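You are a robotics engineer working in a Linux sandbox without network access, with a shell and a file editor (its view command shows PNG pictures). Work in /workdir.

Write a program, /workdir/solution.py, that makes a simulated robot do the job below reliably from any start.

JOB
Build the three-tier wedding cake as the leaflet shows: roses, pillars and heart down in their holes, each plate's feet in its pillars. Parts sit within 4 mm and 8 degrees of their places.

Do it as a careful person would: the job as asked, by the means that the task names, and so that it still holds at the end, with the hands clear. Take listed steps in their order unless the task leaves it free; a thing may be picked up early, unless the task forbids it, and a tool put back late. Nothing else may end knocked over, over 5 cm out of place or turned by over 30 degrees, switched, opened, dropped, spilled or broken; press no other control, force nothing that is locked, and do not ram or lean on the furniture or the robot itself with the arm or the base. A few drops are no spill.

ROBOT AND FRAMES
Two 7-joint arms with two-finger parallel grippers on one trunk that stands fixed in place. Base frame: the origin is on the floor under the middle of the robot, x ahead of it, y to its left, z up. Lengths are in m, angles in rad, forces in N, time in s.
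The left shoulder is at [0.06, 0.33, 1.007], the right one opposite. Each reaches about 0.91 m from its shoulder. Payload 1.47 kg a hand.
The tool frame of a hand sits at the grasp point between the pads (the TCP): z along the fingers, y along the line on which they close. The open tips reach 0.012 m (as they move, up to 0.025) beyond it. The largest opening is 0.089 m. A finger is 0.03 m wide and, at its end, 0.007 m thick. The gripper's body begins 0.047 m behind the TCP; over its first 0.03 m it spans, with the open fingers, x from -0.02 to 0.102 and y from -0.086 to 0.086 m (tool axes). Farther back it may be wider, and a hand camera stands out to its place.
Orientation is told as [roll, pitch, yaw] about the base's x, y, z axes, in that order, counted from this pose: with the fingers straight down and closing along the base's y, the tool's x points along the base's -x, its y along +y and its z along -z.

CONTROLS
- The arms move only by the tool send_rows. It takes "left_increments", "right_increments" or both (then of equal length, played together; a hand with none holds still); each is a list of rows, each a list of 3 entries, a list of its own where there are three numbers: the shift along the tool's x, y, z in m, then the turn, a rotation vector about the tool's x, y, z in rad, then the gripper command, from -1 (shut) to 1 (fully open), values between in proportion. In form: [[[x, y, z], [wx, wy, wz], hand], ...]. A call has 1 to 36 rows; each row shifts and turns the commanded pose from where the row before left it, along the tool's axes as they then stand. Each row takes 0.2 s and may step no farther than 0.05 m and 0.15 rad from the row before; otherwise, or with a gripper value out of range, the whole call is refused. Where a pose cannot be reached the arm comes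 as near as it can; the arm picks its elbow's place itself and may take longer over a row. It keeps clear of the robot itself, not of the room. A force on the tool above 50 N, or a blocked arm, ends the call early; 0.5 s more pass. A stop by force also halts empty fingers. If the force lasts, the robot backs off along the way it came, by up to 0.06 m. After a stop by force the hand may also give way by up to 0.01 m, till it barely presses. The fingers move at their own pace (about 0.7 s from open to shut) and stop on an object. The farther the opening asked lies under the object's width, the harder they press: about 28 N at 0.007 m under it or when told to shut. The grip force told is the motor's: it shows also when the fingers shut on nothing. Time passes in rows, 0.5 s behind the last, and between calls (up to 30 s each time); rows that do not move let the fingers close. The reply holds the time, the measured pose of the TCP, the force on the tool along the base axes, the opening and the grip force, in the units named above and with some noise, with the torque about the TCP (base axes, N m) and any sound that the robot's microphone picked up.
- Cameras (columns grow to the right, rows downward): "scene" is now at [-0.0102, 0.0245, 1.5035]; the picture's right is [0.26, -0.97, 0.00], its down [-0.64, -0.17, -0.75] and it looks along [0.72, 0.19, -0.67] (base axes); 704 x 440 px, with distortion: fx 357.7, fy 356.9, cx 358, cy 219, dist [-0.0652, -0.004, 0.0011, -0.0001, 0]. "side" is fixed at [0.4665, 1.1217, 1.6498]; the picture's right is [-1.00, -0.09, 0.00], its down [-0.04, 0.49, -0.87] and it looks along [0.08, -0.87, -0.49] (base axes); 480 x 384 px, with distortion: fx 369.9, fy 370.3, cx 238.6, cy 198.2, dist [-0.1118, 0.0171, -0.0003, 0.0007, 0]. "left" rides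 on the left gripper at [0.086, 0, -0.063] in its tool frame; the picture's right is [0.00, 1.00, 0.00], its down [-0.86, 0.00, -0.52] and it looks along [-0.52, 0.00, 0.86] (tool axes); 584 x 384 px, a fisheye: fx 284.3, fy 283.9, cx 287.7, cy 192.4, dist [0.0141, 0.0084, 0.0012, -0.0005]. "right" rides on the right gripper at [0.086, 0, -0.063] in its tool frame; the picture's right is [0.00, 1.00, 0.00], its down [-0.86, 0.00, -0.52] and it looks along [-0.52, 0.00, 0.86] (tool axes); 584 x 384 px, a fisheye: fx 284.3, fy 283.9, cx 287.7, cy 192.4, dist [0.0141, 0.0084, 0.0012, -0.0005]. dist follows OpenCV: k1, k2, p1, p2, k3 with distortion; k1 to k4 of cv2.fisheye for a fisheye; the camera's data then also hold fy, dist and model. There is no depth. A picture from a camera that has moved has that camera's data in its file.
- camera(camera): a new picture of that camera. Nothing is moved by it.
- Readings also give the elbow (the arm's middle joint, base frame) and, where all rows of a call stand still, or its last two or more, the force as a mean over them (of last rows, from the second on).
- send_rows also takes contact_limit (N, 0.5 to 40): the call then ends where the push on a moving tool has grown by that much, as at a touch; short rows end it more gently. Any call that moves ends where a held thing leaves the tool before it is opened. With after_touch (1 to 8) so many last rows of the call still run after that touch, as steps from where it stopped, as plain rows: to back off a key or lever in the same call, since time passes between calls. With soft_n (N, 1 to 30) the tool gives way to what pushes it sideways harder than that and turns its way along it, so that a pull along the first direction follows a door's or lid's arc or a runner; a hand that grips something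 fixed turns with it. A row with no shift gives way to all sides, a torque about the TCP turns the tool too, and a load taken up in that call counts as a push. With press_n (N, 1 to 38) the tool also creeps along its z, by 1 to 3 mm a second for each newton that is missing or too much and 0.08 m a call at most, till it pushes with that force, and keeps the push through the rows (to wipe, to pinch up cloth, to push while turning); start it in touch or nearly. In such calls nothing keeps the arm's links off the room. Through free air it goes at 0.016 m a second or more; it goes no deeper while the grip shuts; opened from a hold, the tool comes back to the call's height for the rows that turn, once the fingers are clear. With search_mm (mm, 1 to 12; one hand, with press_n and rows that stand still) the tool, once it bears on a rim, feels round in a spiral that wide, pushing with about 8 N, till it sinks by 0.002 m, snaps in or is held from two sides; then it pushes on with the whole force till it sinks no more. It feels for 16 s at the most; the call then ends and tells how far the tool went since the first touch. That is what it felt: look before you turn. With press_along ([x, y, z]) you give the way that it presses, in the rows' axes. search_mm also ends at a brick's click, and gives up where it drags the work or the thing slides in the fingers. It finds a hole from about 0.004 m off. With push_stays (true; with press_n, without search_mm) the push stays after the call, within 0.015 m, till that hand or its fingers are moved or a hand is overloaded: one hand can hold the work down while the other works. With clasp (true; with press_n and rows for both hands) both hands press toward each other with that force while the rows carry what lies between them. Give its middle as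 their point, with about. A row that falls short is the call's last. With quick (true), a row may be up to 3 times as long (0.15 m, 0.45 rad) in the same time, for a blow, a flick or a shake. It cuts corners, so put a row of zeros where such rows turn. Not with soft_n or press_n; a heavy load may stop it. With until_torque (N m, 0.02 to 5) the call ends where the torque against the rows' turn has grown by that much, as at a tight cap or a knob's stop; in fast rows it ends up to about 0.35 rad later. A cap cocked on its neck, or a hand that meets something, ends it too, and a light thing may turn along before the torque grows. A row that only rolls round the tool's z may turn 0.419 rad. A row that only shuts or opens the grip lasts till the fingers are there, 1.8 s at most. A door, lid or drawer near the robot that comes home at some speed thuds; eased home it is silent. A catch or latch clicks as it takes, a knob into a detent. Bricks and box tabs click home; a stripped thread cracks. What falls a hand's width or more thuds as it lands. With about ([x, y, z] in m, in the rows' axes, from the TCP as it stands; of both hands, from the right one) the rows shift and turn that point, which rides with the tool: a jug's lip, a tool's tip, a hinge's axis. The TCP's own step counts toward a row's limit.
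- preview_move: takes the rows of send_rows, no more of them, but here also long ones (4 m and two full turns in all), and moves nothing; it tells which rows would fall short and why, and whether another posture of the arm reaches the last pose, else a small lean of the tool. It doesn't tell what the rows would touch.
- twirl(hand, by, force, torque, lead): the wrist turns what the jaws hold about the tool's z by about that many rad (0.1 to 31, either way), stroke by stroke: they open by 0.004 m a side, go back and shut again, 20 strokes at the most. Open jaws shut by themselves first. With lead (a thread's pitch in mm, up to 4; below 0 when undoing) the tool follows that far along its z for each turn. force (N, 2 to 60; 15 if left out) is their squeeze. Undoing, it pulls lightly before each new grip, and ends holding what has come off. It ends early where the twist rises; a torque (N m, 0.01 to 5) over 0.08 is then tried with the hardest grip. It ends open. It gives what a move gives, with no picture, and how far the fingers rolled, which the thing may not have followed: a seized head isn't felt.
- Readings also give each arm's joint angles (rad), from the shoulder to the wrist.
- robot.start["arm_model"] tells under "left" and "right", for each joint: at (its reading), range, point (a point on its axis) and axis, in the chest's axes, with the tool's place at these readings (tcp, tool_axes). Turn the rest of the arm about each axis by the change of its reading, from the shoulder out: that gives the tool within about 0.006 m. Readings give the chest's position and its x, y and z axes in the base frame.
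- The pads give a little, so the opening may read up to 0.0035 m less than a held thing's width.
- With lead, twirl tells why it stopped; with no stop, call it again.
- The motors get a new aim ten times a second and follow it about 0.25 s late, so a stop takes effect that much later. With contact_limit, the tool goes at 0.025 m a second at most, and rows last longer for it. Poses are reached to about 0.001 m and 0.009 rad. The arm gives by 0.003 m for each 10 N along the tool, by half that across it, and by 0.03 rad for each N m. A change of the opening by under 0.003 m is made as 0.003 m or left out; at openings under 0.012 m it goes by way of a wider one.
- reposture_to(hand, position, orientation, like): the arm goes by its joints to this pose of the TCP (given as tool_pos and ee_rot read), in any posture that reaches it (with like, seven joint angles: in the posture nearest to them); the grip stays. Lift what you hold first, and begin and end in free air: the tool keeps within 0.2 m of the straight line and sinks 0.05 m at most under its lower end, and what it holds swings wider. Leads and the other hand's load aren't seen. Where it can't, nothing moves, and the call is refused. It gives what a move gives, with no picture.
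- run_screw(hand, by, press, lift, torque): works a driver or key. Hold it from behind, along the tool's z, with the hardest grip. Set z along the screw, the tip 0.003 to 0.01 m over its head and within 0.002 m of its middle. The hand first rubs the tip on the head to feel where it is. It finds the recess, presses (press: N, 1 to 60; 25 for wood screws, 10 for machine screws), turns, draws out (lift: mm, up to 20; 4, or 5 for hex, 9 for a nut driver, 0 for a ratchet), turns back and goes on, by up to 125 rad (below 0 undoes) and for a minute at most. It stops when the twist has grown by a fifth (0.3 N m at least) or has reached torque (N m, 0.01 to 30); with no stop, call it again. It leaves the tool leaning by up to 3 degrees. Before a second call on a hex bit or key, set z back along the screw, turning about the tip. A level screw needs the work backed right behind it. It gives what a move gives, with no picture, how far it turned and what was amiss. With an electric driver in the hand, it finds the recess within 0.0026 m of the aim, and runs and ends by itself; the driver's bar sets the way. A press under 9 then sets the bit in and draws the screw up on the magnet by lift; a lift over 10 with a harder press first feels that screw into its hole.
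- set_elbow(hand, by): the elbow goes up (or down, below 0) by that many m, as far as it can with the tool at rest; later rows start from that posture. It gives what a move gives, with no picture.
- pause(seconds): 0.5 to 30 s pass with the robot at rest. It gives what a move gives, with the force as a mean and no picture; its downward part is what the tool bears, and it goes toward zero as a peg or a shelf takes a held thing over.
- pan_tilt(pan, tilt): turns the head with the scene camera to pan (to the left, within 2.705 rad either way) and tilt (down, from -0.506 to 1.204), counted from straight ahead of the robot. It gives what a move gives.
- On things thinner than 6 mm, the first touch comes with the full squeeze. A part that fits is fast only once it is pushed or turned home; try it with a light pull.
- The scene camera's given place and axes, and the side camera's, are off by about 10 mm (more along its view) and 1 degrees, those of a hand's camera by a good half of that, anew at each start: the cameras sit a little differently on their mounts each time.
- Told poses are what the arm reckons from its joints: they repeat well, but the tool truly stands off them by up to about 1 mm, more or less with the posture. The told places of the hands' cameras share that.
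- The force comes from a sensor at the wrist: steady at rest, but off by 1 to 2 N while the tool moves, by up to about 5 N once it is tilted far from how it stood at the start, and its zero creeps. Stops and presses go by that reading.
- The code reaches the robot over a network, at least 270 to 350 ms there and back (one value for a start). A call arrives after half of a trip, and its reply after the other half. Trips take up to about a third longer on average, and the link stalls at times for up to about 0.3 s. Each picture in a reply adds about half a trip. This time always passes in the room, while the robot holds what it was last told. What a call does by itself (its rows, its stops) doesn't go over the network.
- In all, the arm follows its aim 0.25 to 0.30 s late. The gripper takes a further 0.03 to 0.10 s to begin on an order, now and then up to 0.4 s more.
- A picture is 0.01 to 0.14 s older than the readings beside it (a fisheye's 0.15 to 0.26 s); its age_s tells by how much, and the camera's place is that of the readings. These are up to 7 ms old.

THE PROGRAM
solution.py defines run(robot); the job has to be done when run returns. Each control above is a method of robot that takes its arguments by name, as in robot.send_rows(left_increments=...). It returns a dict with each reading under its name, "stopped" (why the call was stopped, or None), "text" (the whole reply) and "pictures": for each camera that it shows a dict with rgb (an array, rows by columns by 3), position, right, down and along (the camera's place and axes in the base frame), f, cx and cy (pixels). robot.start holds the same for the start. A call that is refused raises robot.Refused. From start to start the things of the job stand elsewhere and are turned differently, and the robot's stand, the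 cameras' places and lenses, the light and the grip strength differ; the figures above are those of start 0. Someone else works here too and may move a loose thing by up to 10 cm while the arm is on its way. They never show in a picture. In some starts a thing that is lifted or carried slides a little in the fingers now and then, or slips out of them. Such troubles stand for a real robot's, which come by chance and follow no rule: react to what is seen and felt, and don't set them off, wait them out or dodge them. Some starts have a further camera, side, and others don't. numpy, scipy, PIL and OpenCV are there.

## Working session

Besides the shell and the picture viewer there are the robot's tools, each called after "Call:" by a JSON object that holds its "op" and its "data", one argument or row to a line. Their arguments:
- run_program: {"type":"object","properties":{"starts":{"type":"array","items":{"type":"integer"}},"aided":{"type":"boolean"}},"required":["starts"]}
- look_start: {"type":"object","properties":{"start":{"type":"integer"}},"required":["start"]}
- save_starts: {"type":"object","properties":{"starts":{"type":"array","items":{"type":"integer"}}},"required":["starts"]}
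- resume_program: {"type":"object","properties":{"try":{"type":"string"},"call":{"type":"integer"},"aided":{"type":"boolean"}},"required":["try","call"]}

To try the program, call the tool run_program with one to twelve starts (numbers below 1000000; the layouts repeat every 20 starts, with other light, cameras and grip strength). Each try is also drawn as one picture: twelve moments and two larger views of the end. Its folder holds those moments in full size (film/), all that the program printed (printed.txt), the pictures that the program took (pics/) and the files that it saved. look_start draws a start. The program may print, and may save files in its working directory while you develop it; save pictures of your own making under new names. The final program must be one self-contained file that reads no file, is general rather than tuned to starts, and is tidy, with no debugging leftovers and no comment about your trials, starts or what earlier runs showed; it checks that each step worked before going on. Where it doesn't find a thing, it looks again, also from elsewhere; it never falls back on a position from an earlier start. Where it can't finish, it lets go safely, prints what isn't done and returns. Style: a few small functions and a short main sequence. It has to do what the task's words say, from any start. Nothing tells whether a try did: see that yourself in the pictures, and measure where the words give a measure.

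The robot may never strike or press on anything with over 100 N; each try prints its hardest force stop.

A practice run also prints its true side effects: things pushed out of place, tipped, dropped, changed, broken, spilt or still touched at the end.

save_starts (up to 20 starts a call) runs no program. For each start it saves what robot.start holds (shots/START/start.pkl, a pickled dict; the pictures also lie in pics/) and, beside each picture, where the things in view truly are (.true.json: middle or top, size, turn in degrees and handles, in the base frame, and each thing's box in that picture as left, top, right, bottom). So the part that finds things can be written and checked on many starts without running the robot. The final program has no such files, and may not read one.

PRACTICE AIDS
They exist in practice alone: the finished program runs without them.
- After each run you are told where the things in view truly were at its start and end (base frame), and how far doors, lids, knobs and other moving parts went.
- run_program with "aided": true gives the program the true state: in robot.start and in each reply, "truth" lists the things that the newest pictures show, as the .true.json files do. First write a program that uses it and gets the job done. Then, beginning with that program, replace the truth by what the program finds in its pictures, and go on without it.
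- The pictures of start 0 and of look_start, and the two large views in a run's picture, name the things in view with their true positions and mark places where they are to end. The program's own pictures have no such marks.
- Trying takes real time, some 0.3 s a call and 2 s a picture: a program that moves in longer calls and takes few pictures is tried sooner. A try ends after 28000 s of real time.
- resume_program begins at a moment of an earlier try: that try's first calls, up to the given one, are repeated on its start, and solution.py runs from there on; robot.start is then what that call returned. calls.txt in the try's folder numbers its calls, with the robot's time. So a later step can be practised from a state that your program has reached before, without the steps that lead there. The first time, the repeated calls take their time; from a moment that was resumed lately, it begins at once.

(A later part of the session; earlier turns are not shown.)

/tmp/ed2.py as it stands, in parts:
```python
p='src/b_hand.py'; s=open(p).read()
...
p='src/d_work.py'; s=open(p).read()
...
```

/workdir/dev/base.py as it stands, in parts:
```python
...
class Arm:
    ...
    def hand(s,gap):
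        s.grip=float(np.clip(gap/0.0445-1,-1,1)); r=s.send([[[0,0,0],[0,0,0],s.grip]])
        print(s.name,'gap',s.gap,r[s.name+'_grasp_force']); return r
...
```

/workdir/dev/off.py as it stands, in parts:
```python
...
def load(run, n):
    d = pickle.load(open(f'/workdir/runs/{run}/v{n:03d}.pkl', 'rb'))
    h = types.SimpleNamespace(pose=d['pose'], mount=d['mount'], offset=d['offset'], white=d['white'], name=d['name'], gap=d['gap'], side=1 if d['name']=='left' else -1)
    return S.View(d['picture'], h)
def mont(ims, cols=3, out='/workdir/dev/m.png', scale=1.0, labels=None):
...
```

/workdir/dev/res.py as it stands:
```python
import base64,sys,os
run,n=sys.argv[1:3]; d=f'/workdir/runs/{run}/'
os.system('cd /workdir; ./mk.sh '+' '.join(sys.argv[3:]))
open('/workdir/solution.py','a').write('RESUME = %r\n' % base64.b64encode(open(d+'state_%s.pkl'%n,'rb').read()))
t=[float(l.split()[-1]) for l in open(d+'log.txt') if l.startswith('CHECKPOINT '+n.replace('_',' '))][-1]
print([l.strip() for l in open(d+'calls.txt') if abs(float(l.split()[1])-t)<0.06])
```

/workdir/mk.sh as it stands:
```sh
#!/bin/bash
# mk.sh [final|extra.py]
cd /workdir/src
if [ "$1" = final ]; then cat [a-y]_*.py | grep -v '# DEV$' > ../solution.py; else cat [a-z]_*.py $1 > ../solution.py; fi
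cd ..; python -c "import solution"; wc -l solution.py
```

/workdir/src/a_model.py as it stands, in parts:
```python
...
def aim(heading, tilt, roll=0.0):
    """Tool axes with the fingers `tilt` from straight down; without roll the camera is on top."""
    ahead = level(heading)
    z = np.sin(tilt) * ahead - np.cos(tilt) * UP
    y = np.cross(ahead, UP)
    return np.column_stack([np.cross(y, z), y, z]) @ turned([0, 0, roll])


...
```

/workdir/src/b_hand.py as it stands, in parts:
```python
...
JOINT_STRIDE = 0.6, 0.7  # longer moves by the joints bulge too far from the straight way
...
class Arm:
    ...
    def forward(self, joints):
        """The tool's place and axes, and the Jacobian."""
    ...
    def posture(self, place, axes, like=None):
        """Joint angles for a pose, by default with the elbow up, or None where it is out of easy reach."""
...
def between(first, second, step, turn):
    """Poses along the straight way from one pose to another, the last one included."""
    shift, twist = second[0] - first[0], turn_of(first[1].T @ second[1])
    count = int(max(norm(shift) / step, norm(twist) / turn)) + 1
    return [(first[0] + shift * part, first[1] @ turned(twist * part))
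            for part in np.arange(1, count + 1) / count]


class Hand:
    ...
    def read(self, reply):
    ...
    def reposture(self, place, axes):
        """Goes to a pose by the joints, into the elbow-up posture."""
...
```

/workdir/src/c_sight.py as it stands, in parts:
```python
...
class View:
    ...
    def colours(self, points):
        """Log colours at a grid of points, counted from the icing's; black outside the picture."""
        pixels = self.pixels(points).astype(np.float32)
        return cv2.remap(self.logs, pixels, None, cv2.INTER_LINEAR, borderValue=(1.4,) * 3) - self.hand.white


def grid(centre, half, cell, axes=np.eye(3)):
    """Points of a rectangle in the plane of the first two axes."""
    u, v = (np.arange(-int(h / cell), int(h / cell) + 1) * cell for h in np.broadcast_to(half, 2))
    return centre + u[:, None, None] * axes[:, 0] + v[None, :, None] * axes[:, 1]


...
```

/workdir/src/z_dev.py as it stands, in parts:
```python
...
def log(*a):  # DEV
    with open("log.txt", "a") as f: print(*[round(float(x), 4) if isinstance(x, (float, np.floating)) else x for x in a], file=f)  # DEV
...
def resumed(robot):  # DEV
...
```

```bash
cd /workdir; sed -n '/^=== tier top tier/,$p' runs/027_start35/log.txt | cut -c1-215 | sed -n 1,125p
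```

```text
=== tier top tier
right reposture [ 0.7084 -0.2546  0.8875] err [ 0.0893 -1.3512 -0.2471] q [ 0.11  0.48  0.01  2.17  0.   -0.42 -0.01] dq 0.01 gap 0.0 t 817.6 
right rows 1 at [ 0.7082 -0.2538  0.8877] err [-0.1107 -0.5512 -0.0471] q [ 0.11  0.48  0.    2.17  0.   -0.42 -0.01] F [0.1 0.6 0.1] gap 0.0 t 819.5 G 22.1 
   picture 117 right
garland 0.0028 0.3342
measured top tier [ 0.8282 -0.2388  0.8199] [ 0.      0.     -1.0841] 1 0.0
left rows 1 at [0.7527 0.0488 1.0626] err [-0.4495  0.1032  0.4115] q [ 1.16  0.63 -0.89  1.66  0.28  0.13  0.27] F [-0.8 -0.3  1. ] gap 0.0353 t 821.2 G 0.0 
left reposture [0.664  0.0699 1.1126] err [-0.0266  0.2233 -0.15  ] q [ 0.43  0.08 -0.02  1.97 -0.    0.18  0.  ] dq 0.02 gap 0.0353 t 823.3 
left rows 1 at [0.6638 0.0699 1.1126] err [-0.2266  0.2233 -0.15  ] q [ 0.42  0.08 -0.02  1.97  0.02  0.18 -0.02] F [0.2 0.  0.9] gap 0.0353 t 824.3 G 0.0 
left rows 1 at [0.6638 0.0698 1.1125] err [-0.1133  0.0116 -0.175 ] q [ 0.42  0.08 -0.02  1.97  0.02  0.18 -0.02] F [0.3 0.  0.8] gap 0.0 t 825.8 G 20.5 
   picture 118 left
sockets 0.8578 [-0.3  1.8 46. ]
right rows 1 at [ 0.7081 -0.2535  0.8877] err [-0.1553  0.0244 -0.0235] q [ 0.12  0.48  0.    2.17  0.01 -0.42 -0.01] F [-0.1  0.8  0.4] gap 0.0267 t 827.7 G 0.0 
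right reposture [ 0.7789 -0.2926  0.8805] err [0.1567 0.2221 0.6292] q [-0.52  0.75  0.64  1.84  0.02 -0.13  0.22] dq 0.09 gap 0.0267 t 829.8 
right reposture [ 0.8494 -0.332   0.8725] err [0.1688 0.1199 0.482 ] q [-0.55  1.02  0.74  1.38  0.52  0.2   0.19] dq 0.01 gap 0.0267 t 831.3 
right rows 1 at [ 0.8494 -0.3322  0.8723] err [ 0.1688 -0.0801  0.282 ] q [-0.55  1.02  0.74  1.39  0.52  0.19  0.19] F [0.  0.8 0.1] gap 0.0267 t 832.4 G 0.1 
right rows 7 at [ 0.8495 -0.3318  0.7721] err [0.2688 0.3199 0.082 ] q [-0.56  1.27  0.82  1.3   0.49  0.09  0.02] F [0.7 1.  1. ] gap 0.0267 t 834.6 G 0.1 
right rows 9 at [ 0.8348 -0.3094  0.7722] err [-0.1234 -0.1774  0.182 ] q [-0.57  1.25  0.85  1.4   0.51  0.02  0.01] F [ 0.4 -0.6  2.6] gap 0.0267 t 837.3 G 0.0 
   picture 119 right
right rows 1 at [ 0.8365 -0.3112  0.7744] err [ 1.6383 -1.8887  2.291 ] q [-0.58  1.25  0.86  1.4   0.51  0.01  0.01] F [ 2.4 -1.2  4.4] gap 0.0092 t 839.0 G 27.9 
right rows 12 at [ 0.8301 -0.3057  0.7943] err [ 0.1805  2.1334 -0.366 ] q [-0.89  1.82  1.43  1.53  0.08 -0.14 -0.53] F [0.1 1.7 0.7] gap 0.0043 t 842.3 G 26.1 
right rows 8 at [ 0.8295 -0.3146  0.8159] err [ 0.2162 -1.8534  0.0209] q [-0.95  2.01  1.6   1.52  0.08 -0.01 -0.52] F [ 0.1  0.7 -1.2] gap 0.004 t 844.7 G 25.7 
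right rows 33 at [ 0.7812 -0.058   1.0165] err [-0.9018  0.5525 -1.3894] q [-0.54  1.65  1.7   1.72  0.19 -0.54 -0.28] F [ 0.   0.6 -1.5] gap 0.004 t 852.8 G 25.8 
   picture 120 left
garland 0.0015 -6.2819
measured top tier [0.7688 0.0258 1.0719] [ 0.      0.     -7.9359] 1 0.0
  held [-73.9 -55.6  41. ]
   picture 121 right
right rows 6 at [ 0.796  -0.0583  1.0064] err [-0.0906 -0.0004 -0.7962] q [-0.56  1.61  1.66  1.64  0.22 -0.33 -0.28] F [-0.2  0.6 -1. ] gap 0.004 t 855.8 G 26.1 
   picture 122 left
garland 0.0014 1.3364
measured top tier [0.7748 0.0247 1.0619] [ 0.     0.    -1.654] 1 0.0
  held [-74.5 -55.9  41.8]
right rows 1 at [ 0.7948 -0.0594  1.0037] err [-0.6015 -0.2344 -0.098 ] q [-0.56  1.63  1.66  1.65  0.22 -0.33 -0.28] F [0.4 1.1 0.7] gap 0.004 t 857.3 G 26.1 
right rows 13 at [ 0.7948 -0.0596  1.0032] err [-0.3007 -0.3172 11.451 ] q [-0.56  1.64  1.66  1.65  0.21 -0.33 -0.28] F [0.3 1.1 1.1] gap 0.004 t 859.3 G 25.9 stopped in row 6 (right hand): the force on the tool ch
tier down [-0.3007 -0.3172  8.451 ]
right rows 1 at [ 0.7949 -0.0596  1.0036] err [-0.2007 -0.3172 -0.149 ] q [-0.56  1.64  1.66  1.65  0.21 -0.33 -0.28] F [ 0.3  1.1 -0.4] gap 0.004 t 860.4 G 25.7 
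   picture 123 left
garland 0.002 1.2295
measured top tier [0.7761 0.0215 1.0589] [ 0.      0.     -0.4245] 1 0.0
  held [-71.7 -55.1  42.5]
   picture 124 right
right rows 2 at [ 0.7914 -0.0598  1.0062] err [ 0.1227  0.6395 -0.4737] q [-0.56  1.63  1.66  1.67  0.21 -0.37 -0.28] F [ 0.   0.7 -1.5] gap 0.004 t 862.6 G 26.4 
   picture 125 left
garland 0.0015 -0.032
measured top tier [0.7723 0.0229 1.0619] [ 0.      0.     -1.6859] 1 0.0
  held [-73.7 -56.   41.8]
right rows 2 at [ 0.7935 -0.0625  1.0046] err [ 0.2934 -0.305   1.1624] q [-0.57  1.64  1.67  1.66  0.21 -0.36 -0.28] F [-0.5  1.  -0.1] gap 0.004 t 864.3 G 26.1 
right rows 13 at [ 0.7936 -0.063   1.0034] err [ 0.2467 -0.6525 11.3812] q [-0.57  1.65  1.67  1.66  0.2  -0.36 -0.28] F [0.1 1.  1.1] gap 0.004 t 866.1 G 26.1 stopped in row 5 (right hand): the force on the tool ch
tier down [ 0.2467 -0.6525  8.3812]
right rows 1 at [ 0.7936 -0.0629  1.0038] err [ 0.2467 -0.5525 -0.2188] q [-0.57  1.64  1.67  1.66  0.2  -0.36 -0.28] F [ 0.1  1.1 -0.4] gap 0.004 t 867.2 G 26.4 
   picture 126 left
garland 0.0019 0.1568
measured top tier [0.7758 0.019  1.0589] [ 0.      0.     -1.4972] 1 0.0
  held [-72.5 -54.7  42.6]
   picture 127 right
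right rows 2 at [ 0.7947 -0.0591  1.0068] err [ 0.5461  0.2452 -0.1087] q [-0.56  1.63  1.66  1.65  0.21 -0.36 -0.28] F [ 0.1  0.6 -1.3] gap 0.004 t 869.4 G 25.5 
   picture 128 left
garland 0.0016 -0.0683
measured top tier [0.7758 0.0236 1.0619] [ 0.      0.     -1.7223] 1 0.0
  held [-73.6 -55.1  42. ]
right rows 1 at [ 0.7955 -0.0601  1.0047] err [-0.0014  0.3061  0.8452] q [-0.56  1.64  1.67  1.65  0.2  -0.36 -0.28] F [-0.2  0.9 -0.6] gap 0.004 t 870.9 G 25.4 
right rows 13 at [ 0.7955 -0.0603  1.0038] err [-0.0007 -0.047  11.5226] q [-0.56  1.65  1.67  1.65  0.19 -0.36 -0.28] F [0.1 0.7 0.7] gap 0.004 t 872.8 G 25.8 stopped in row 5 (right hand): the force on the tool ch
tier down [-0.0007 -0.047   8.5226]
right rows 1 at [ 0.7955 -0.0603  1.0041] err [-0.0007 -0.047  -0.1774] q [-0.56  1.64  1.66  1.65  0.2  -0.36 -0.28] F [-0.1  1.   0.6] gap 0.004 t 873.9 G 25.5 
   picture 129 left
garland 0.0019 0.001
measured top tier [0.7776 0.0214 1.0589] [ 0.     0.    -1.653] 1 0.0
  held [-72.3 -54.8  42. ]
   picture 130 right
right rows 2 at [ 0.7944 -0.0563  1.0071] err [-0.2135  0.0203 -0.0883] q [-0.55  1.62  1.66  1.65  0.21 -0.37 -0.27] F [-0.1  1.  -1.4] gap 0.004 t 876.1 G 26.1 
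   picture 131 left
garland 0.0016 -0.1895
measured top tier [0.7755 0.0264 1.0619] [ 0.      0.     -1.8435] 1 0.0
  held [-73.3 -55.3  42. ]
right rows 1 at [ 0.7952 -0.0572  1.0041] err [-0.8265  0.1039 -0.0446] q [-0.55  1.64  1.66  1.64  0.2  -0.36 -0.28] F [-0.1  0.9  0.4] gap 0.004 t 877.6 G 25.9 
right rows 13 at [ 0.7953 -0.0571  1.0036] err [-0.3133  0.152  11.4777] q [-0.55  1.64  1.66  1.64  0.2  -0.36 -0.27] F [0.  1.  1.1] gap 0.004 t 879.5 G 25.7 stopped in row 5 (right hand): the force on the tool ch
tier down [-0.3133  0.152   8.4777]
right rows 1 at [ 0.7952 -0.0571  1.0037] err [-0.4133  0.152  -0.4223] q [-0.55  1.64  1.66  1.64  0.2  -0.36 -0.27] F [-0.1  0.7  1.1] gap 0.004 t 880.6 G 25.5 
   picture 132 left
garland 0.0019 -0.0856
measured top tier [0.7776 0.0243 1.0589] [ 0.      0.     -1.7396] 1 0.0
  held [-71.8 -55.2  42.2]
   picture 133 right
right rows 2 at [ 0.7926 -0.0542  1.0067] err [ 0.5002  0.4058 -0.2108] q [-0.55  1.63  1.66  1.65  0.2  -0.37 -0.27] F [ 0.   1.1 -1.3] gap 0.004 t 882.8 G 26.2 
   picture 134 left
garland 0.0016 -0.4017
measured top tier [0.7736 0.0284 1.0619] [ 0.      0.     -2.0557] 1 0.0
  held [-73.4 -55.5  41.8]
right rows 1 at [ 0.7934 -0.0562  1.0039] err [-0.0983 -0.394   0.0943] q [-0.55  1.64  1.66  1.65  0.2  -0.35 -0.27] F [-0.1  0.8 -1.4] gap 0.004 t 884.4 G 26.5 
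right rows 13 at [ 0.793  -0.0559  0.9976] err [-0.4492  0.103   5.7471] q [-0.56  1.65  1.66  1.65  0.19 -0.35 -0.27] F [-0.9  0.5  0.6] gap 0.004 t 887.5 G 25.6 stopped in row 11 (right hand): the force on the too
tier down [-0.4492  0.103   2.7471]
right rows 2 at [ 0.7934 -0.0565  1.0034] err [-0.0492 -0.497  -0.4529] q [-0.56  1.63  1.66  1.65  0.2  -0.35 -0.27] F [-0.2  0.8 -1.7] gap 0.004 t 888.7 G 25.5 
   picture 135 left
garland 0.0015 0.584
measured top tier [0.7732 0.0263 1.0589] [ 0.     0.    -1.654] 1 0.0
  held [-73.9 -55.8  42. ]
   picture 136 right
right rows 1 at [ 0.7921 -0.0575  1.0073] err [ 0.2878 -0.2744  0.6734] q [-0.56  1.62  1.66  1.66  0.2  -0.35 -0.26] F [-0.1  0.8 -1.5] gap 0.004 t 890.7 G 25.9 
   picture 137 left
garland 0.0016 0.4958
measured top tier [0.7721 0.0255 1.0619] [ 0.      0.     -1.1582] 1 0.0
  held [-73.9 -54.9  42.3]
right rows 1 at [ 0.7908 -0.0571  1.0044] err [0.092  0.5275 0.4368] q [-0.56  1.64  1.66  1.67  0.19 -0.37 -0.27] F [-0.1  0.7 -0.9] gap 0.004 t 892.2 G 25.7 
right rows 13 at [ 0.7908 -0.0571  0.9967] err [0.046  0.2638 4.5184] q [-0.56  1.66  1.66  1.67  0.17 -0.36 -0.27] F [0.  0.9 0.8] gap 0.004 t 895.5 G 25.6 stopped in row 12 (right hand): the force on the tool chan
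tier down [0.046  0.2638 1.5184]
right rows 2 at [ 0.7907 -0.057   1.0034] err [-0.054   0.3638 -0.7816] q [-0.56  1.63  1.66  1.67  0.19 -0.37 -0.26] F [ 0.2  0.7 -1.9] gap 0.004 t 896.8 G 25.3 
   picture 138 left
garland 0.0015 -0.1372
measured top tier [0.7715 0.0257 1.0589] [ 0.     0.    -1.654] 1 0.0
  held [-73.6 -55.8  42. ]
   picture 139 right
right rows 2 at [ 0.7906 -0.0602  1.0069] err [-0.2031  0.336   0.1091] q [-0.57  1.62  1.66  1.67  0.19 -0.36 -0.26] F [ 0.   0.7 -1.3] gap 0.004 t 899.0 G 26.3 
   picture 140 left
garland 0.0014 0.5163
measured top tier [0.771  0.0229 1.0619] [ 0.     0.    -1.654] 1 0.0
  held [-74.1 -55.2  42. ]
right rows 1 at [ 0.7915 -0.0614  1.0047] err [ 0.2461 -0.5156  0.8544] q [-0.57  1.64  1.66  1.67  0.19 -0.36 -0.26] F [-0.4  1.2 -0.3] gap 0.004 t 900.6 G 25.4 
right rows 13 at [ 0.7914 -0.0615  1.0037] err [ 0.0231 -0.3578 11.4272] q [-0.57  1.64  1.66  1.67  0.18 -0.36 -0.26] F [-0.4  0.4  1.3] gap 0.004 t 902.5 G 25.6 stopped in row 6 (right hand): the force on the tool
tier down [ 0.0231 -0.3578  8.4272]
right rows 1 at [ 0.7914 -0.0615  1.004 ] err [ 0.0231 -0.3578 -0.2728] q [-0.57  1.63  1.66  1.67  0.19 -0.36 -0.26] F [-0.2  0.8 -0.7] gap 0.004 t 903.6 G 25.9 
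right rows 33 at [ 0.8286 -0.3123  0.8171] err [-0.6838  0.4466  1.2209] q [-0.95  2.03  1.6   1.53 -0.   -0.02 -0.45] F [ 0.1  0.8 -1.3] gap 0.004 t 911.6 G 26.2 
right rows 8 at [ 0.8292 -0.3079  0.7962] err [-0.7195 -0.0666  1.534 ] q [-0.9   1.82  1.42  1.54 -0.01 -0.15 -0.44] F [0.6 1.2 0.7] gap 0.004 t 914.1 G 26.3 
right rows 1 at [ 0.8291 -0.3079  0.7952] err [-0.4598 -0.0333 -0.233 ] q [-0.9   1.81  1.41  1.54 -0.01 -0.15 -0.44] F [-0.2  1.   0.7] gap 0.0267 t 915.5 G 0.1 
right rows 12 at [ 0.8346 -0.3099  0.7731] err [-0.3234 -0.6774 -0.418 ] q [-0.59  1.25  0.86  1.42  0.43  0.    0.07] F [-0.2  0.8 -0.2] gap 0.0267 t 918.8 G 0.1 
```

```bash
cd /workdir; cat dev/off.py; python dev/off.py 027_start35 118-123 3 0.9; grep -h "held\|garland\|tier down" runs/027_start28/log.txt | tail -32 | head -12;  for s in 21 30 36 37 38 39 40 43 44 45; do echo $s $(grep -h "held" runs/027_start$s/log.txt | tail -1) $(grep -h "garland" runs/027_start$s/log.txt | awk '{print $2}'); done
```

```text
import sys, pickle, glob, types, numpy as np, cv2
sys.path.insert(0, '/workdir')
import solution as S
S.log = lambda *a: print(*[round(float(x), 4) if isinstance(x, (float, np.floating)) else x for x in a])
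def load(run, n):
    d = pickle.load(open(f'/workdir/runs/{run}/v{n:03d}.pkl', 'rb'))
    h = types.SimpleNamespace(pose=d['pose'], mount=d['mount'], offset=d['offset'], white=d['white'], name=d['name'], gap=d['gap'], side=1 if d['name']=='left' else -1)
    return S.View(d['picture'], h)
def mont(ims, cols=3, out='/workdir/dev/m.png', scale=1.0, labels=None):
    ims = [np.ascontiguousarray(i if i.ndim == 3 else np.dstack([i]*3)).astype(np.uint8) for i in ims]
    if scale != 1: ims = [cv2.resize(i, None, fx=scale, fy=scale, interpolation=cv2.INTER_AREA if scale < 1 else cv2.INTER_CUBIC) for i in ims]
    H, W = max(i.shape[0] for i in ims), max(i.shape[1] for i in ims)
    rows = -(-len(ims) // cols)
    M = np.zeros((rows * H, cols * W, 3), np.uint8)
    for k, i in enumerate(ims):
        i = i.copy()
        if labels is not None: cv2.putText(i, str(labels[k]), (4, 16), cv2.FONT_HERSHEY_SIMPLEX, 0.55, (0, 0, 255), 2)
        M[k // cols * H:k // cols * H + i.shape[0], k % cols * W:k % cols * W + i.shape[1]] = i
    cv2.imwrite(out, M[..., ::-1])
if __name__ == '__main__':
    run = sys.argv[1]; ns = []
    for a in sys.argv[2].split(','):
        ns += list(range(int(a.split('-')[0]), int(a.split('-')[-1]) + 1))
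    cols = int(sys.argv[3]) if len(sys.argv) > 3 else 3
    scale = float(sys.argv[4]) if len(sys.argv) > 4 else 1.0
    mont([load(run, n).picture['rgb'] for n in ns], cols, scale=scale, labels=ns)
  held [-74.8  56.   63.3]
  held [-75.1  56.   63.3]
tier down [ 0.3551  0.1084 -1.5415]
garland 0.0027 0.4158
garland 0.0015 0.3765
  held [-70.7 -56.2  36.5]
garland 0.0016 0.1421
  held [-70.5 -56.5  36.6]
tier down [ 0.5447 -0.5615  7.1559]
garland 0.002 -0.2573
  held [-70.2 -56.1  36.6]
garland 0.0017 0.1338
21 held [-68.8 -54.6 35.4] 0.0026 0.0021 0.0022 0.0023 0.0023
30 held [-68.7 -54.6 35.3] 0.0027 0.002 0.0023 0.0022 0.0022
36 held [-67.3 -54. 35.1] 0.0027 0.0018 0.002 0.0022 0.0022
37 held [-72.7 -55.7 35.1] 0.0028 0.0017 0.002 0.0022 0.0022
38 held [-69.3 -56.9 33.8] 0.0027 0.0017 0.002 0.0023 0.0023
39 held [-70.2 -54.6 37.2] 0.0027 0.0019 0.0021 0.0023 0.0023
40 held [-69.3 -54. 36.3] 0.0028 0.0022 0.0022 0.0024 0.0024
43 held [-69.1 -55.7 35.3] 0.0027 0.0021 0.0023 0.0023 0.0024
44 held [-65.4 -54. 36.1] 0.0027 0.0025 0.0025 0.0024 0.0023
45 held [-70.5 -55.5 32.7] 0.0027 0.002 0.002 0.0023 0.0022
```

View /workdir/dev/m.png

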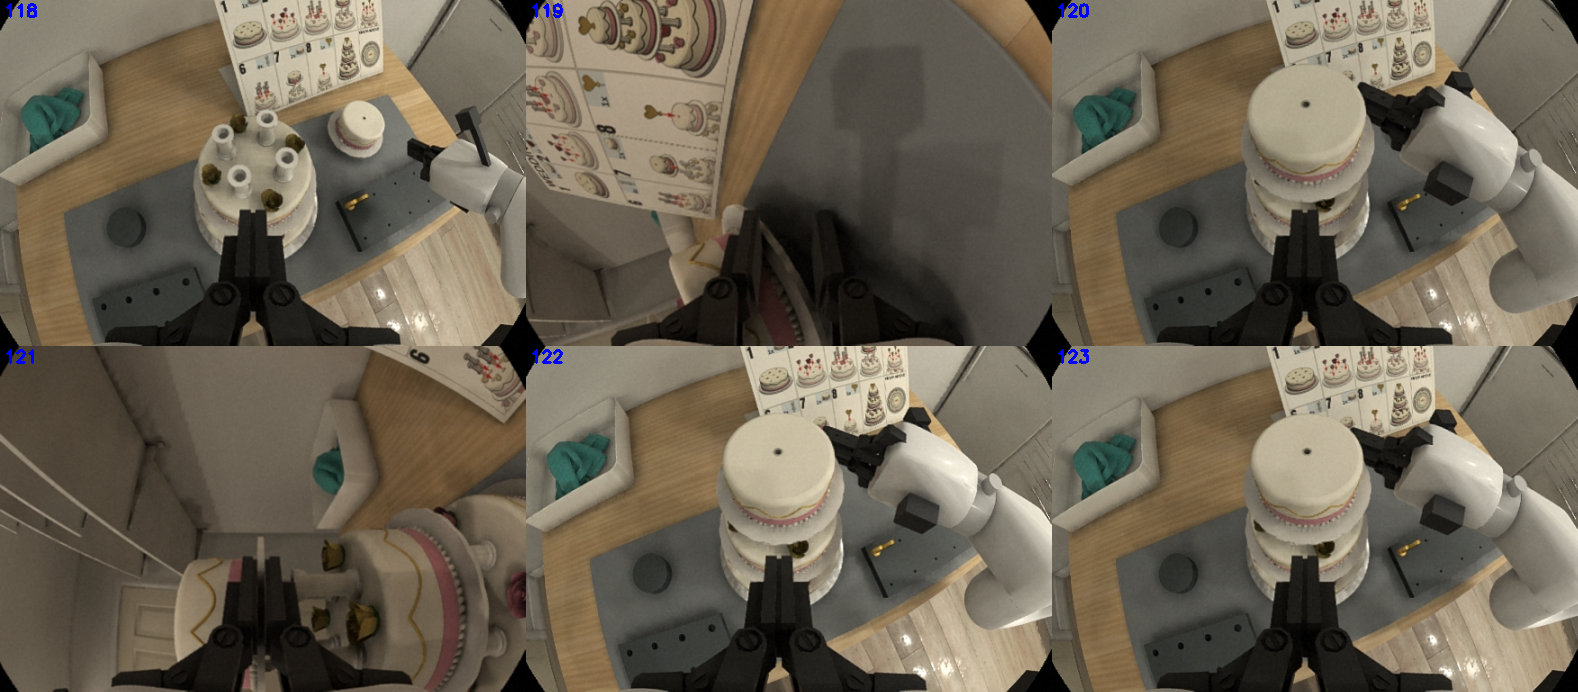

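```bash
cd /workdir; cat > dev/edge.py <<'E'
import sys,re; sys.path.insert(0,'/workdir/dev')
from off import *
ims=[];labs=[]
for s in sys.argv[2].split(','):
    run=f'{sys.argv[1]}_start{s}'; L=open(f'/workdir/runs/{run}/log.txt').read().split('\n')
    i=next(i for i,l in enumerate(L) if l.startswith('=== tier top'))
    j=next(j for j in range(i,len(L)) if L[j].startswith('  held')); n=int(L[j+1].split()[1])
    v=load(run,n); place,axes=v.tool
    # image plane grid: tool y vs direction in xz
    pts=S.grid(place+axes@[-0.05,0,0.085],(0.03,0.03),0.0002,np.c_[axes@[0.77,0,0.64],axes[:,1],axes[:,2]])[::-1]
    im=np.clip(np.exp(v.colours(pts))*200,0,255); im[:20,150]=[255,0,0]; im[-20:,150]=[255,0,0]
    ims.append(im); labs.append(s)
mont(ims,6,labels=labs,scale=0.85)
E
python dev/edge.py 027 35,28,21,30,36,37,38,39,40,43,44,45
```

```text
(no output)
```

View /workdir/dev/m.png

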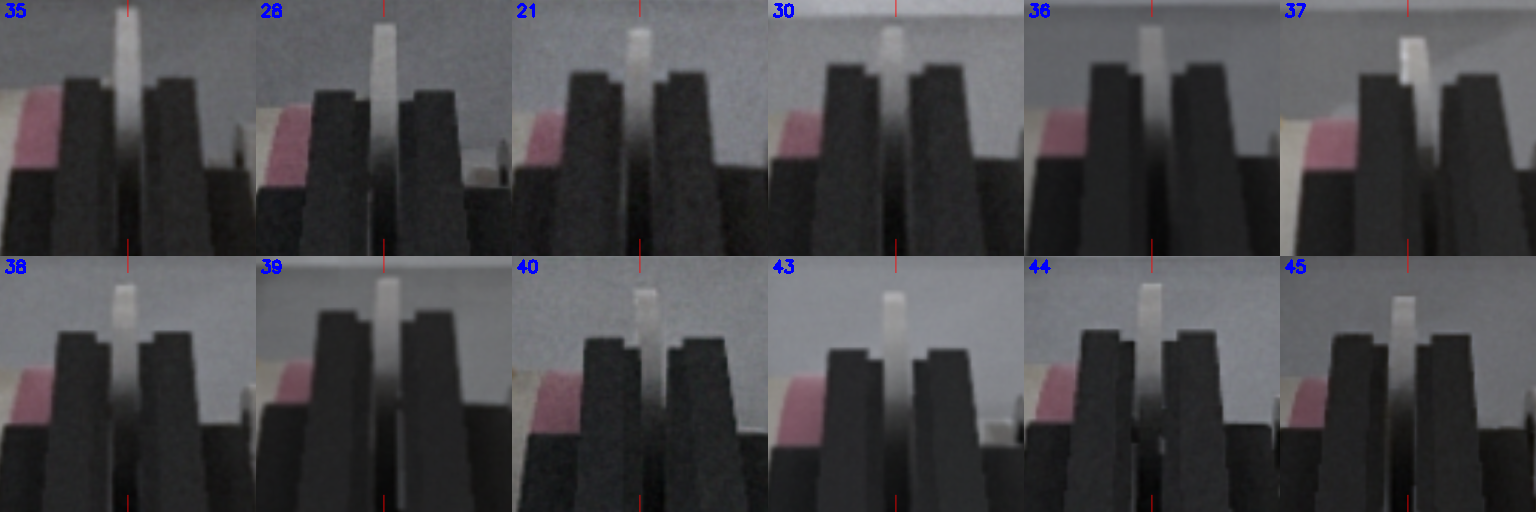

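```bash
cd /workdir; sed -n 818,832p runs/027_start35/log.txt | cut -c1-215; echo ...; grep -n "measured top\|sockets\|^tiers" runs/027_start35/log.txt | awk 'NR<4 || /0.8199|sockets|tiers/'; sed -n 1025,1062p runs/027_start35/log.txt | cut -c1-215; grep -n "REFUSED" -B3 -A4 runs/027_start40/log.txt | cut -c1-200
```

```text
right rows 13 at [ 0.7914 -0.0615  1.0037] err [ 0.0231 -0.3578 11.4272] q [-0.57  1.64  1.66  1.67  0.18 -0.36 -0.26] F [-0.4  0.4  1.3] gap 0.004 t 902.5 G 25.6 stopped in row 6 (right hand): the force on the tool
tier down [ 0.0231 -0.3578  8.4272]
right rows 1 at [ 0.7914 -0.0615  1.004 ] err [ 0.0231 -0.3578 -0.2728] q [-0.57  1.63  1.66  1.67  0.19 -0.36 -0.26] F [-0.2  0.8 -0.7] gap 0.004 t 903.6 G 25.9 
right rows 33 at [ 0.8286 -0.3123  0.8171] err [-0.6838  0.4466  1.2209] q [-0.95  2.03  1.6   1.53 -0.   -0.02 -0.45] F [ 0.1  0.8 -1.3] gap 0.004 t 911.6 G 26.2 
right rows 8 at [ 0.8292 -0.3079  0.7962] err [-0.7195 -0.0666  1.534 ] q [-0.9   1.82  1.42  1.54 -0.01 -0.15 -0.44] F [0.6 1.2 0.7] gap 0.004 t 914.1 G 26.3 
right rows 1 at [ 0.8291 -0.3079  0.7952] err [-0.4598 -0.0333 -0.233 ] q [-0.9   1.81  1.41  1.54 -0.01 -0.15 -0.44] F [-0.2  1.   0.7] gap 0.0267 t 915.5 G 0.1 
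right rows 12 at [ 0.8346 -0.3099  0.7731] err [-0.3234 -0.6774 -0.418 ] q [-0.59  1.25  0.86  1.42  0.43  0.    0.07] F [-0.2  0.8 -0.2] gap 0.0267 t 918.8 G 0.1 
right rows 6 at [ 0.8306 -0.3391  0.7733] err [-0.3121  0.2133 -0.009 ] q [-0.65  1.25  0.87  1.42  0.42  0.04  0.04] F [-0.2  0.8  0.2] gap 0.0267 t 920.8 G 0.1 
TROUBLE the top tier's feet did not go into the pillars
   picture 141 left
   picture 142 right
left rows 1 at [0.6639 0.0696 1.1127] err [-0.0133 -0.1884  0.025 ] q [ 0.42  0.08 -0.02  1.97  0.01  0.18 -0.01] F [-0.3 -0.4  1.1] gap 0.0099 t 923.5 G 0.2 
left rows 4 at [0.6346 0.0827 1.1373] err [-0.3805  0.3161  0.0436] q [ 0.42 -0.04 -0.02  2.04  0.01  0.23 -0.01] F [-0.2  0.   1. ] gap 0.0099 t 925.1 G 0.0 
left reposture [0.6596 0.4711 0.9379] err [-0.4     1.1    -0.9819] q [-0.34  0.33  0.06  2.35 -0.16 -0.59  0.06] dq 0.03 gap 0.0099 t 927.1 
left rows 1 at [0.6602 0.4702 0.9391] err [0.2    0.2    0.2181] q [-0.34  0.32  0.06  2.35 -0.15 -0.58  0.06] F [-0.4 -0.3  0.6] gap 0.0099 t 928.2 G 0.1 
...
63:tiers [0.7748 0.0225 0.8219] [0.8259 0.2863 0.8239] [ 0.8279 -0.239   0.8199]
328:sockets 0.7881 [ 0.  -0.3 66. ]
526:tiers [0.7748 0.0225 0.8219] [0.7744 0.0221 0.9479] [ 0.8283 -0.2395  0.8199]
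594:tiers [0.7748 0.0225 0.8219] [0.7744 0.0221 0.9479] [ 0.8277 -0.2391  0.8199]
705:measured top tier [ 0.8282 -0.2388  0.8199] [ 0.      0.     -1.0841] 1 0.0
711:sockets 0.8578 [-0.3  1.8 46. ]
862:tiers [0.7748 0.0225 0.8219] [0.7744 0.0221 0.9479] [ 0.829  -0.2338  0.8199]
873:measured top tier [ 0.8294 -0.2338  0.8199] [  0.       0.     -11.5446] 1 0.0
877:sockets 0.8529 [ 0.3  1.5 46. ]
1028:tiers [0.7748 0.0225 0.8219] [0.7744 0.0221 0.9479] [ 0.8047 -0.2498  0.8199]
1039:measured top tier [ 0.804  -0.2497  0.8199] [ 0.      0.     -1.4184] 1 0.0
1043:sockets 0.8205 [ 0.6  0.3 46. ]
   picture 180 right
right reposture [ 0.6599 -0.4699  0.9389] err [-0.1041  0.1037  0.0211] q [-0.33  0.33  0.04  2.35 -0.16 -0.59  0.07] dq 0.01 gap 0.0 t 1121.8 
right rows 1 at [ 0.6599 -0.4699  0.9389] err [-0.1041  0.1037  0.0211] q [-0.33  0.33  0.04  2.35 -0.16 -0.59  0.07] F [-0.1  0.7  0.2] gap 0.0 t 1122.8 G 22.2 
tiers [0.7748 0.0225 0.8219] [0.7744 0.0221 0.9479] [ 0.8047 -0.2498  0.8199]
search heart 0.9621 [ 0.6895 -0.141   0.8024]
CHECKPOINT pink rose 1122.8
CHECKPOINT long pillar 1122.8
CHECKPOINT yellow rose 1122.8
CHECKPOINT short pillar 1122.8
=== tier top tier
right reposture [ 0.6852 -0.2612  0.8878] err [0.0454 1.4378 0.0529] q [ 0.11  0.42  0.    2.27  0.02 -0.45 -0.01] dq 0.02 gap 0.0 t 1127.9 
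right rows 1 at [ 0.6851 -0.2613  0.8877] err [-0.0546  1.3378 -0.0471] q [ 0.11  0.42  0.    2.27  0.02 -0.45 -0.01] F [-0.2  0.8  0.1] gap 0.0 t 1129.0 G 22.5 
   picture 181 right
garland 0.0015 1.6879
measured top tier [ 0.804  -0.2497  0.8199] [ 0.      0.     -1.4184] 1 0.0
left reposture [0.6638 0.0683 1.1145] err [-0.2266 -1.3767  1.75  ] q [ 0.34  0.08  0.07  1.96 -0.03  0.19  0.02] dq 0.07 gap 0.0 t 1131.4 
left rows 1 at [0.6637 0.0697 1.1123] err [-0.3266  0.0233 -0.45  ] q [ 0.33  0.08  0.08  1.97 -0.02  0.18  0.01] F [ 0.3 -0.2  1.5] gap 0.0 t 1132.4 G 22.5 
   picture 182 left
sockets 0.8205 [ 0.6  0.3 46. ]
right rows 1 at [ 0.685  -0.2626  0.888 ] err [-0.1273 -0.6311  0.2765] q [ 0.11  0.42  0.    2.27  0.01 -0.45 -0.01] F [-0.1  0.6  0.1] gap 0.0267 t 1135.2 G 0.0 
right reposture [ 0.7548 -0.3018  0.8801] err [-0.2454  0.6863  0.2294] q [-0.61  0.71  0.69  1.95 -0.04 -0.16  0.26] dq 0.1 gap 0.0267 t 1137.9 
right reposture [ 0.8251 -0.3425  0.8711] err [ 0.1364  0.5037 -0.9177] q [-0.67  1.    0.84  1.53  0.5   0.13  0.16] dq 0.01 gap 0.0267 t 1139.6 
right rows 1 at [ 0.8251 -0.3432  0.8723] err [ 0.1364 -0.1963  0.2823] q [-0.67  0.99  0.84  1.53  0.5   0.13  0.16] F [-0.5  1.1  0.4] gap 0.0267 t 1141.5 G 0.1 
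right rows 7 at [ 0.8255 -0.3428  0.7727] err [0.5364 0.2037 0.6823] q [-0.67  1.25  0.88  1.45  0.45  0.04  0.01] F [0.  1.  1.7] gap 0.0267 t 1143.7 G 0.1 
right rows 10 at [ 0.8103 -0.3207  0.7725] err [-0.3558 -0.5936  0.4823] q [-0.69  1.24  0.92  1.54  0.46 -0.04 -0.01] F [ 0.2 -1.   3.1] gap 0.0267 t 1146.6 G 0.0 
   picture 183 right
right rows 1 at [ 0.8107 -0.3211  0.7727] err [ 0.2221 -0.6968  0.4412] q [-0.69  1.24  0.93  1.54  0.46 -0.05 -0.01] F [ 0.1 -1.7  2.4] gap 0.0076 t 1148.5 G 28.1 
right rows 12 at [ 0.8057 -0.3187  0.7941] err [ 0.0481  0.0173 -0.5656] q [-0.99  1.81  1.4   1.65  0.   -0.17 -0.47] F [-0.3  0.7  0.2] gap 0.0043 t 1151.7 G 25.7 
right rows 8 at [ 0.8051 -0.3239  0.8155] err [ 0.0838 -0.2696 -0.3787] q [-1.05  2.04  1.56  1.64  0.   -0.03 -0.47] F [-0.2  0.8 -1.2] gap 0.0043 t 1154.3 G 25.4 
right rows 33 at [ 0.7826 -0.0596  1.0179] err [-0.737  -0.3765  0.2104] q [-0.54  1.63  1.67  1.72  0.14 -0.52 -0.21] F [-0.4  0.2  0.9] gap 0.004 t 1162.4 G 26.4 
   picture 184 left
right rows 33 at [ 0.7952 -0.2036  1.0204] err [ -9.8162 120.0304 204.5213] q [-0.87  1.57  1.63  1.83  0.18 -0.35 -0.18] F [-0.5  1.   0. ] gap 0.0 t 1166.5 G 22.9 stopped in row 11 (right hand): the held thing lef
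TROUBLE the right arm did not arrive (stopped in row 11 (right hand): the held thing left the tool; the commanded pose is now the measured one)
   picture 185 left
   picture 186 right
left rows 1 at [0.6641 0.07   1.1128] err [0.2367 0.3116 0.275 ] q [ 0.33  0.08  0.08  1.97 -0.02  0.18  0.01] F [ 0.2 -0.3  1.6] gap 0.0099 t 1169.1 G 0.1 
left rows 5 at [0.6352 0.0817 1.1369] err [ 0.3264 -0.4525 -0.2064] q [ 0.33 -0.04  0.08  2.04  0.01  0.23 -0.01] F [ 0.6 -0.5  1.4] gap 0.0099 t 1171.0 G 0.2 
left reposture [0.6606 0.4691 0.9393] err [ 0.6    -0.9     0.4181] q [-0.31  0.32  0.03  2.35 -0.16 -0.58  0.07] dq 0.01 gap 0.0099 t 1173.8 
608-right rows 2 at [ 0.7428 -0.1024  1.0234] err [0.8279 0.4136 0.8023] q [-0.7   1.62  1.68  1.96  0.15 -0.66 -0.2 ] F [2.  3.4 0.3] gap 0.014 t 741.8 G 0.0 
609-right reposture [ 0.7095 -0.105   1.0228] err [0.1508 0.3642 0.2023] q [-0.36  0.54  0.7   2.08 -0.26 -0.6   0.94] dq 0.01 gap 0.014 t 744.2 
610-right reposture [ 0.6768 -0.1071  1.0229] err [0.0737 0.8148 0.3023] q [ 0.26  0.24  0.17  2.17  0.31 -0.36  0.32] dq 0.06 gap 0.014 t 746.1 
611:REFUSED reposture
612-right rows 14 at [ 0.7042 -0.1107  0.8527] err [ 0.0966 -0.2346  0.1023] q [ 0.85  0.76 -0.38  1.95  0.71 -0.47 -0.11] F [0.9 2.3 1.3] gap 0.014 t 751.0 G 0.1 
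613-right rows 1 at [ 0.7043 -0.1106  0.8527] err [ 0.1966 -0.1346  0.1023] q [ 0.85  0.76 -0.38  1.95  0.71 -0.47 -0.11] F [0.9 2.2 1.2] gap 0.014 t 752.1 G 0.0 
614-right rows 1 at [ 0.7043 -0.1106  0.8527] err [ 0.0983 -0.0673  0.0512] q [ 0.85  0.76 -0.38  1.95  0.71 -0.47 -0.11] F [1.  2.2 1.3] gap 0.0608 t 753.5 G 0.1 
615-   picture 103 right
```

```bash
cd /workdir; cat > src/x6.py <<'E'
def run(robot):
    hands = resumed(robot); hand = hands[0]; hand.opening = 0.0
    tgt = (np.array([0.6533, -0.0033, 1.033]), aim(radians(-0.3336), radians(57)))
    for pose in between(hand.goal, tgt, *JOINT_STRIDE):
        j = hand.arm.posture(*pose); print(pose[0], j.round(2), hand.joints.round(2))
        P = [hand.arm.forward(q)[0] for q in np.linspace(hand.joints, j, 20)]; print("min z", min(p[2] for p in P))
        try: hand.reposture(*pose); print("ok")
        except robot.Refused as e: print("REFUSED", e)
    j = hand.arm.posture(*tgt, like=hand.joints); print("like now", j)
    for pose in between(hand.goal, tgt, 0.1, 0.2):
        j = hand.arm.posture(*pose); print(pose[0], j.round(2), hand.joints.round(2))
        try: hand.reposture(*pose); print("ok")
        except robot.Refused as e: print("REFUSED", e)
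E
python dev/res.py 027_start35 yellow_rose x6.py
```

```text
1264 solution.py
['715 1122.8 s send_rows']
```

Call:
{"op": "resume_program", "data": {
  "try": "027_start35",
  "call": 338
}}

```text
start 35: the program ran to its end; ended at 547 s after 5 calls; force stops 0; side effects: pillar short is still touched; picture: runs/028_start35/film.png
truly, at the start (base frame, m): bottom cake tier middle [0.775, 0.021, 0.779], turned -91.0 degrees; pink sugar rose middle [0.615, -0.38, 0.762], turned -91.0 degrees; pink sugar rose middle [0.617, -0.32, 0.762], turned -91.0 degrees; pink sugar rose middle [0.618, -0.26, 0.762], turned -91.0 degrees; pink sugar rose middle [0.62, -0.2, 0.762], turned -91.0 degrees; large red sugar rose middle [0.621, -0.14, 0.765], turned -91.0 degrees; long pillar middle [0.685, 0.199, 0.783], turned -91.0 degrees; long pillar middle [0.686, 0.261, 0.783], turned -91.0 degrees; long pillar middle [0.688, 0.322, 0.783], turned -91.0 degrees; long pillar middle [0.689, 0.384, 0.783], turned -91.0 degrees; middle cake tier middle [0.827, 0.285, 0.79], turned -91.0 degrees; small yellow sugar rose middle [0.685, -0.382, 0.76], turned -91.0 degrees; small yellow sugar rose middle [0.687, -0.322, 0.76], turned -91.0 degrees; small yellow sugar rose middle [0.688, -0.262, 0.76], turned -91.0 degrees; small yellow sugar rose middle [0.69, -0.202, 0.76], turned -91.0 degrees; short pillar middle [0.62, 0.2, 0.773], turned -91.0 degrees
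truly, at the end (base frame, m): bottom cake tier middle [0.775, 0.021, 0.779], turned -91.0 degrees; pink sugar rose middle [0.697, 0.024, 0.822], turned -57.0 degrees; pink sugar rose middle [0.773, -0.057, 0.822], turned -71.0 degrees; pink sugar rose middle [0.777, 0.1, 0.822], turned -69.0 degrees; pink sugar rose middle [0.855, 0.02, 0.822], turned -81.0 degrees; large red sugar rose middle [0.775, 0.021, 0.825], turned -77.0 degrees; long pillar middle [0.811, -0.016, 0.843], turned -117.0 degrees; long pillar middle [0.813, 0.058, 0.843], turned -111.0 degrees; long pillar middle [0.738, -0.014, 0.843], turned -119.0 degrees; long pillar middle [0.739, 0.06, 0.843], turned -120.0 degrees; middle cake tier middle [0.775, 0.023, 0.913], turned -92.0 degrees; small yellow sugar rose middle [0.723, 0.025, 0.945], turned -58.0 degrees; small yellow sugar rose middle [0.774, -0.029, 0.945], turned -70.0 degrees; small yellow sugar rose middle [0.777, 0.075, 0.945], turned -69.0 degrees; small yellow sugar rose middle [0.827, 0.022, 0.945], turned -90.0 degrees; short pillar middle [0.665, -0.004, 1.008], turned -65.0 degrees
[ 0.6533 -0.0033  1.033 ] [ 1.68  0.7  -1.27  1.94  0.18  0.13  0.62] [ 0.21  0.04  0.02  2.75 -0.   -0.65  0.  ]
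min z 0.8812365872111296
REFUSED it found no way there; nothing moved
like now [ 0.3681  0.7319  0.7313  1.3042  1.5929 -1.0237 -1.5703]
[0.5848 0.1434 0.9655] [ 0.57  0.11  0.    2.47  0.76 -0.52 -0.45] [ 0.21  0.04  0.02  2.75 -0.   -0.65  0.  ]
ok
[0.619  0.0701 0.9992] [ 1.76  0.52 -1.26  2.25  0.48 -0.15  0.18] [ 0.47  0.12  0.11  2.47  0.77 -0.53 -0.47]
ok
[ 0.6533 -0.0033  1.033 ] [ 1.68  0.7  -1.27  1.94  0.18  0.13  0.62] [ 1.75  0.51 -1.24  2.25  0.56 -0.16  0.1 ]
ok
```

```bash
cd /workdir; cat dev/slide.py; sed -n '/=== peg heart/,$p' runs/027_start30/log.txt | grep -v "^right rows\|^left rows" | cut -c1-160 | head -70
```

```text
import sys,glob,re; sys.path.insert(0,'/workdir/dev')
from off import *
from solution import *
ims=[];lab=[]
for d in sorted(sum([glob.glob('/workdir/runs/%s_start*'%r) for r in sys.argv[1:]],[])):
    run=d.split('/')[-1]; out=[]
    for k,t in enumerate(open(d+'/log.txt').read().split('=== ')[1:]):
        if not t.startswith('peg'): continue
        ns=[int(x) for x in re.findall(r'picture (\d+)',t)]
        if len(ns)<4: continue
        a,b=[load(run,n) for n in ns[1:3]]
        kind={k.name.split()[0]:k for k in (RED,PINK,YELLOW,LONG,SHORT,HEART)}[t.split()[1]]
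        pos=[]
        for v in (a,b):
            place,axes=v.tool; seat=place-kind.grip*UP+PEG_AHEAD*level(bearing(axes[:,2])); h=level(bearing(axes[:,2]))
            pts=grid(seat+mark_height(kind)*UP,(0.03,kind.radius*0.6),0.0002,np.c_[h,np.cross(UP,h),UP])
            if kind.colour=='white':
                pts=grid(seat+mark_height(kind)*UP,0.025,0.0002); val,p=peak(socket_score(v,kind,pts),pts); pos.append((p-seat)@h)
            else:
                m=likeness(v.colours(pts),'gold' if kind.colour=='gold' else 'petal')>0.5
                pos.append(((pts[m]-seat)@h).mean() if m.any() else np.nan)
        s=(pos[1]-pos[0])*1e3; out.append('%s%.1f'%(kind.name[0],s) if abs(s)>0.7 or s!=s else '.')
        if abs(s)>1.2:
            for v in (a,b): ims.append(v.picture['rgb'][150:330,210:370]); lab.append(run[-2:]+':%d'%k)
    print(run,' '.join(out))
if ims: mont(ims[:30],10,labels=lab)
=== peg heart [ 0.7015 -0.114   0.7612] -> [0.7788 0.0535 1.0492]
plan right [57.      0.      0.5857] 0.3247 0.4797
left reposture [0.66   0.4709 0.938 ] err [ 0.      0.9    -0.2092] q [-0.29  0.33  0.    2.35 -0.17 -0.59  0.09] dq 0.03 gap 0.0 t 692.5 
right reposture [ 0.7144 -0.1098  0.9909] err [-0.0651  0.2767  0.2337] q [-0.36  0.62  0.68  2.07 -0.29 -0.65  0.91] dq 0.0 gap 0.014 t 698.3 
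right reposture [ 0.681  -0.1126  0.9888] err [-0.5713  0.3017 -0.662 ] q [ 0.15  0.32  0.25  2.19  0.21 -0.44  0.38] dq 0.08 gap 0.014 t 700.0 
right reposture [ 0.6489 -0.1161  0.9886] err [ 0.2225 -0.3734  0.3423] q [ 1.59  0.53 -1.21  2.24  0.32 -0.18  0.32] dq 0.18 gap 0.014 t 702.8 
   picture 103 right
blob heart 0.2039 [ 1.7875  2.7237 -0.    ]
   picture 104 right
right reposture [0.6326 0.0514 1.1274] err [ 0.0455 -0.5418  0.0869] q [ 1.73  0.54 -1.28  1.72 -0.2   0.42  0.86] dq 0.02 gap 0.0524 t 716.2 
   picture 105 right
refresh 1 [ 0.5919 -0.9917  0.0032] 0.5857 [-0.  0.]
try [ 0. -0.  0.]
probe heart [0. 0. 0.] short 16.0837 [0.1 0.1 1.1]
probe heart [0.06 0.06 0.  ] short 15.9837 [0.  0.5 1.4]
try [ 0. -3.  0.]
probe heart [0. 0. 0.] short 16.1837 [-0.1 -0.2  0.7]
probe heart [-0.06 -0.12  0.  ] short 16.0837 [0.2 0.1 1.3]
try [ 2.5981 -1.5     0.    ]
probe heart [0. 0. 0.] short 15.9837 [0.1 0.  1.2]
probe heart [0.06 0.   0.  ] short 15.9837 [-0.3  0.   0.7]
try [2.5981 1.5    0.    ]
probe heart [0. 0. 0.] short 16.2837 [ 0.1 -0.1  1.1]
probe heart [ 0.06 -0.06  0.  ] short 16.1837 [0.1 0.1 1.5]
try [0. 3. 0.]
probe heart [0. 0. 0.] short 15.8837 [0.1 0.5 1. ]
probe heart [0.06 0.3  0.  ] short 15.8837 [0.1 0.3 1.2]
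try [-2.5981  1.5     0.    ]
probe heart [0. 0. 0.] short 16.0837 [-0.1  0.1  0.8]
probe heart [-0.06  0.06  0.  ] short 16.0837 [0.  0.1 1.2]
try [-2.5981 -1.5     0.    ]
probe heart [0. 0. 0.] short 16.3837 [ 0.  -0.2  1.1]
probe heart [ 0.   -0.12  0.  ] short 16.2837 [ 0.  -0.2  1.1]
try [ 0.  -5.7  0. ]
probe heart [0. 0. 0.] short 16.0837 [0.5 0.3 0.9]
probe heart [0.3  0.18 0.  ] short 16.0837 [0.  0.3 0.9]
try [ 2.85   -4.9363  0.    ]
probe heart [0. 0. 0.] short 16.1837 [0.3 0.3 1.4]
probe heart [0.18 0.18 0.  ] short 16.0837 [0.2 0.3 1.1]
try [ 4.9363 -2.85    0.    ]
probe heart [0. 0. 0.] short 16.1837 [ 0.3 -0.2  1.1]
probe heart [ 0.18 -0.12  0.  ] short 16.0837 [ 0.3 -0.2  0.8]
try [5.7 0.  0. ]
probe heart [0. 0. 0.] short 16.0837 [-0.2  0.   0.9]
probe heart [-0.12  0.    0.  ] short 15.9837 [0.  0.3 0.7]
try [4.9363 2.85   0.    ]
probe heart [0. 0. 0.] short 16.1837 [0.2 0.2 0.8]
probe heart [0.12 0.12 0.  ] short 16.1837 [0.3 0.1 0.7]
try [2.85   4.9363 0.    ]
probe heart [0. 0. 0.] short 14.7837 [ 0.2  0.  -0.1]
probe heart [0.12 0.   0.  ] short 2.0837 [-0.8  0.1  3.3]
   picture 106 right
blob heart 0.1686 [ 2.134  -0.7349 -0.    ]
CHECKPOINT heart 814.4
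right reposture [ 0.6007 -0.4596  0.9684] err [-0.2055  0.0012  0.1423] q [-0.28  0.09 -0.04  2.57 -0.23 -0.57  0.12] dq 0.03 gap 0.0705 t 823.6 
```

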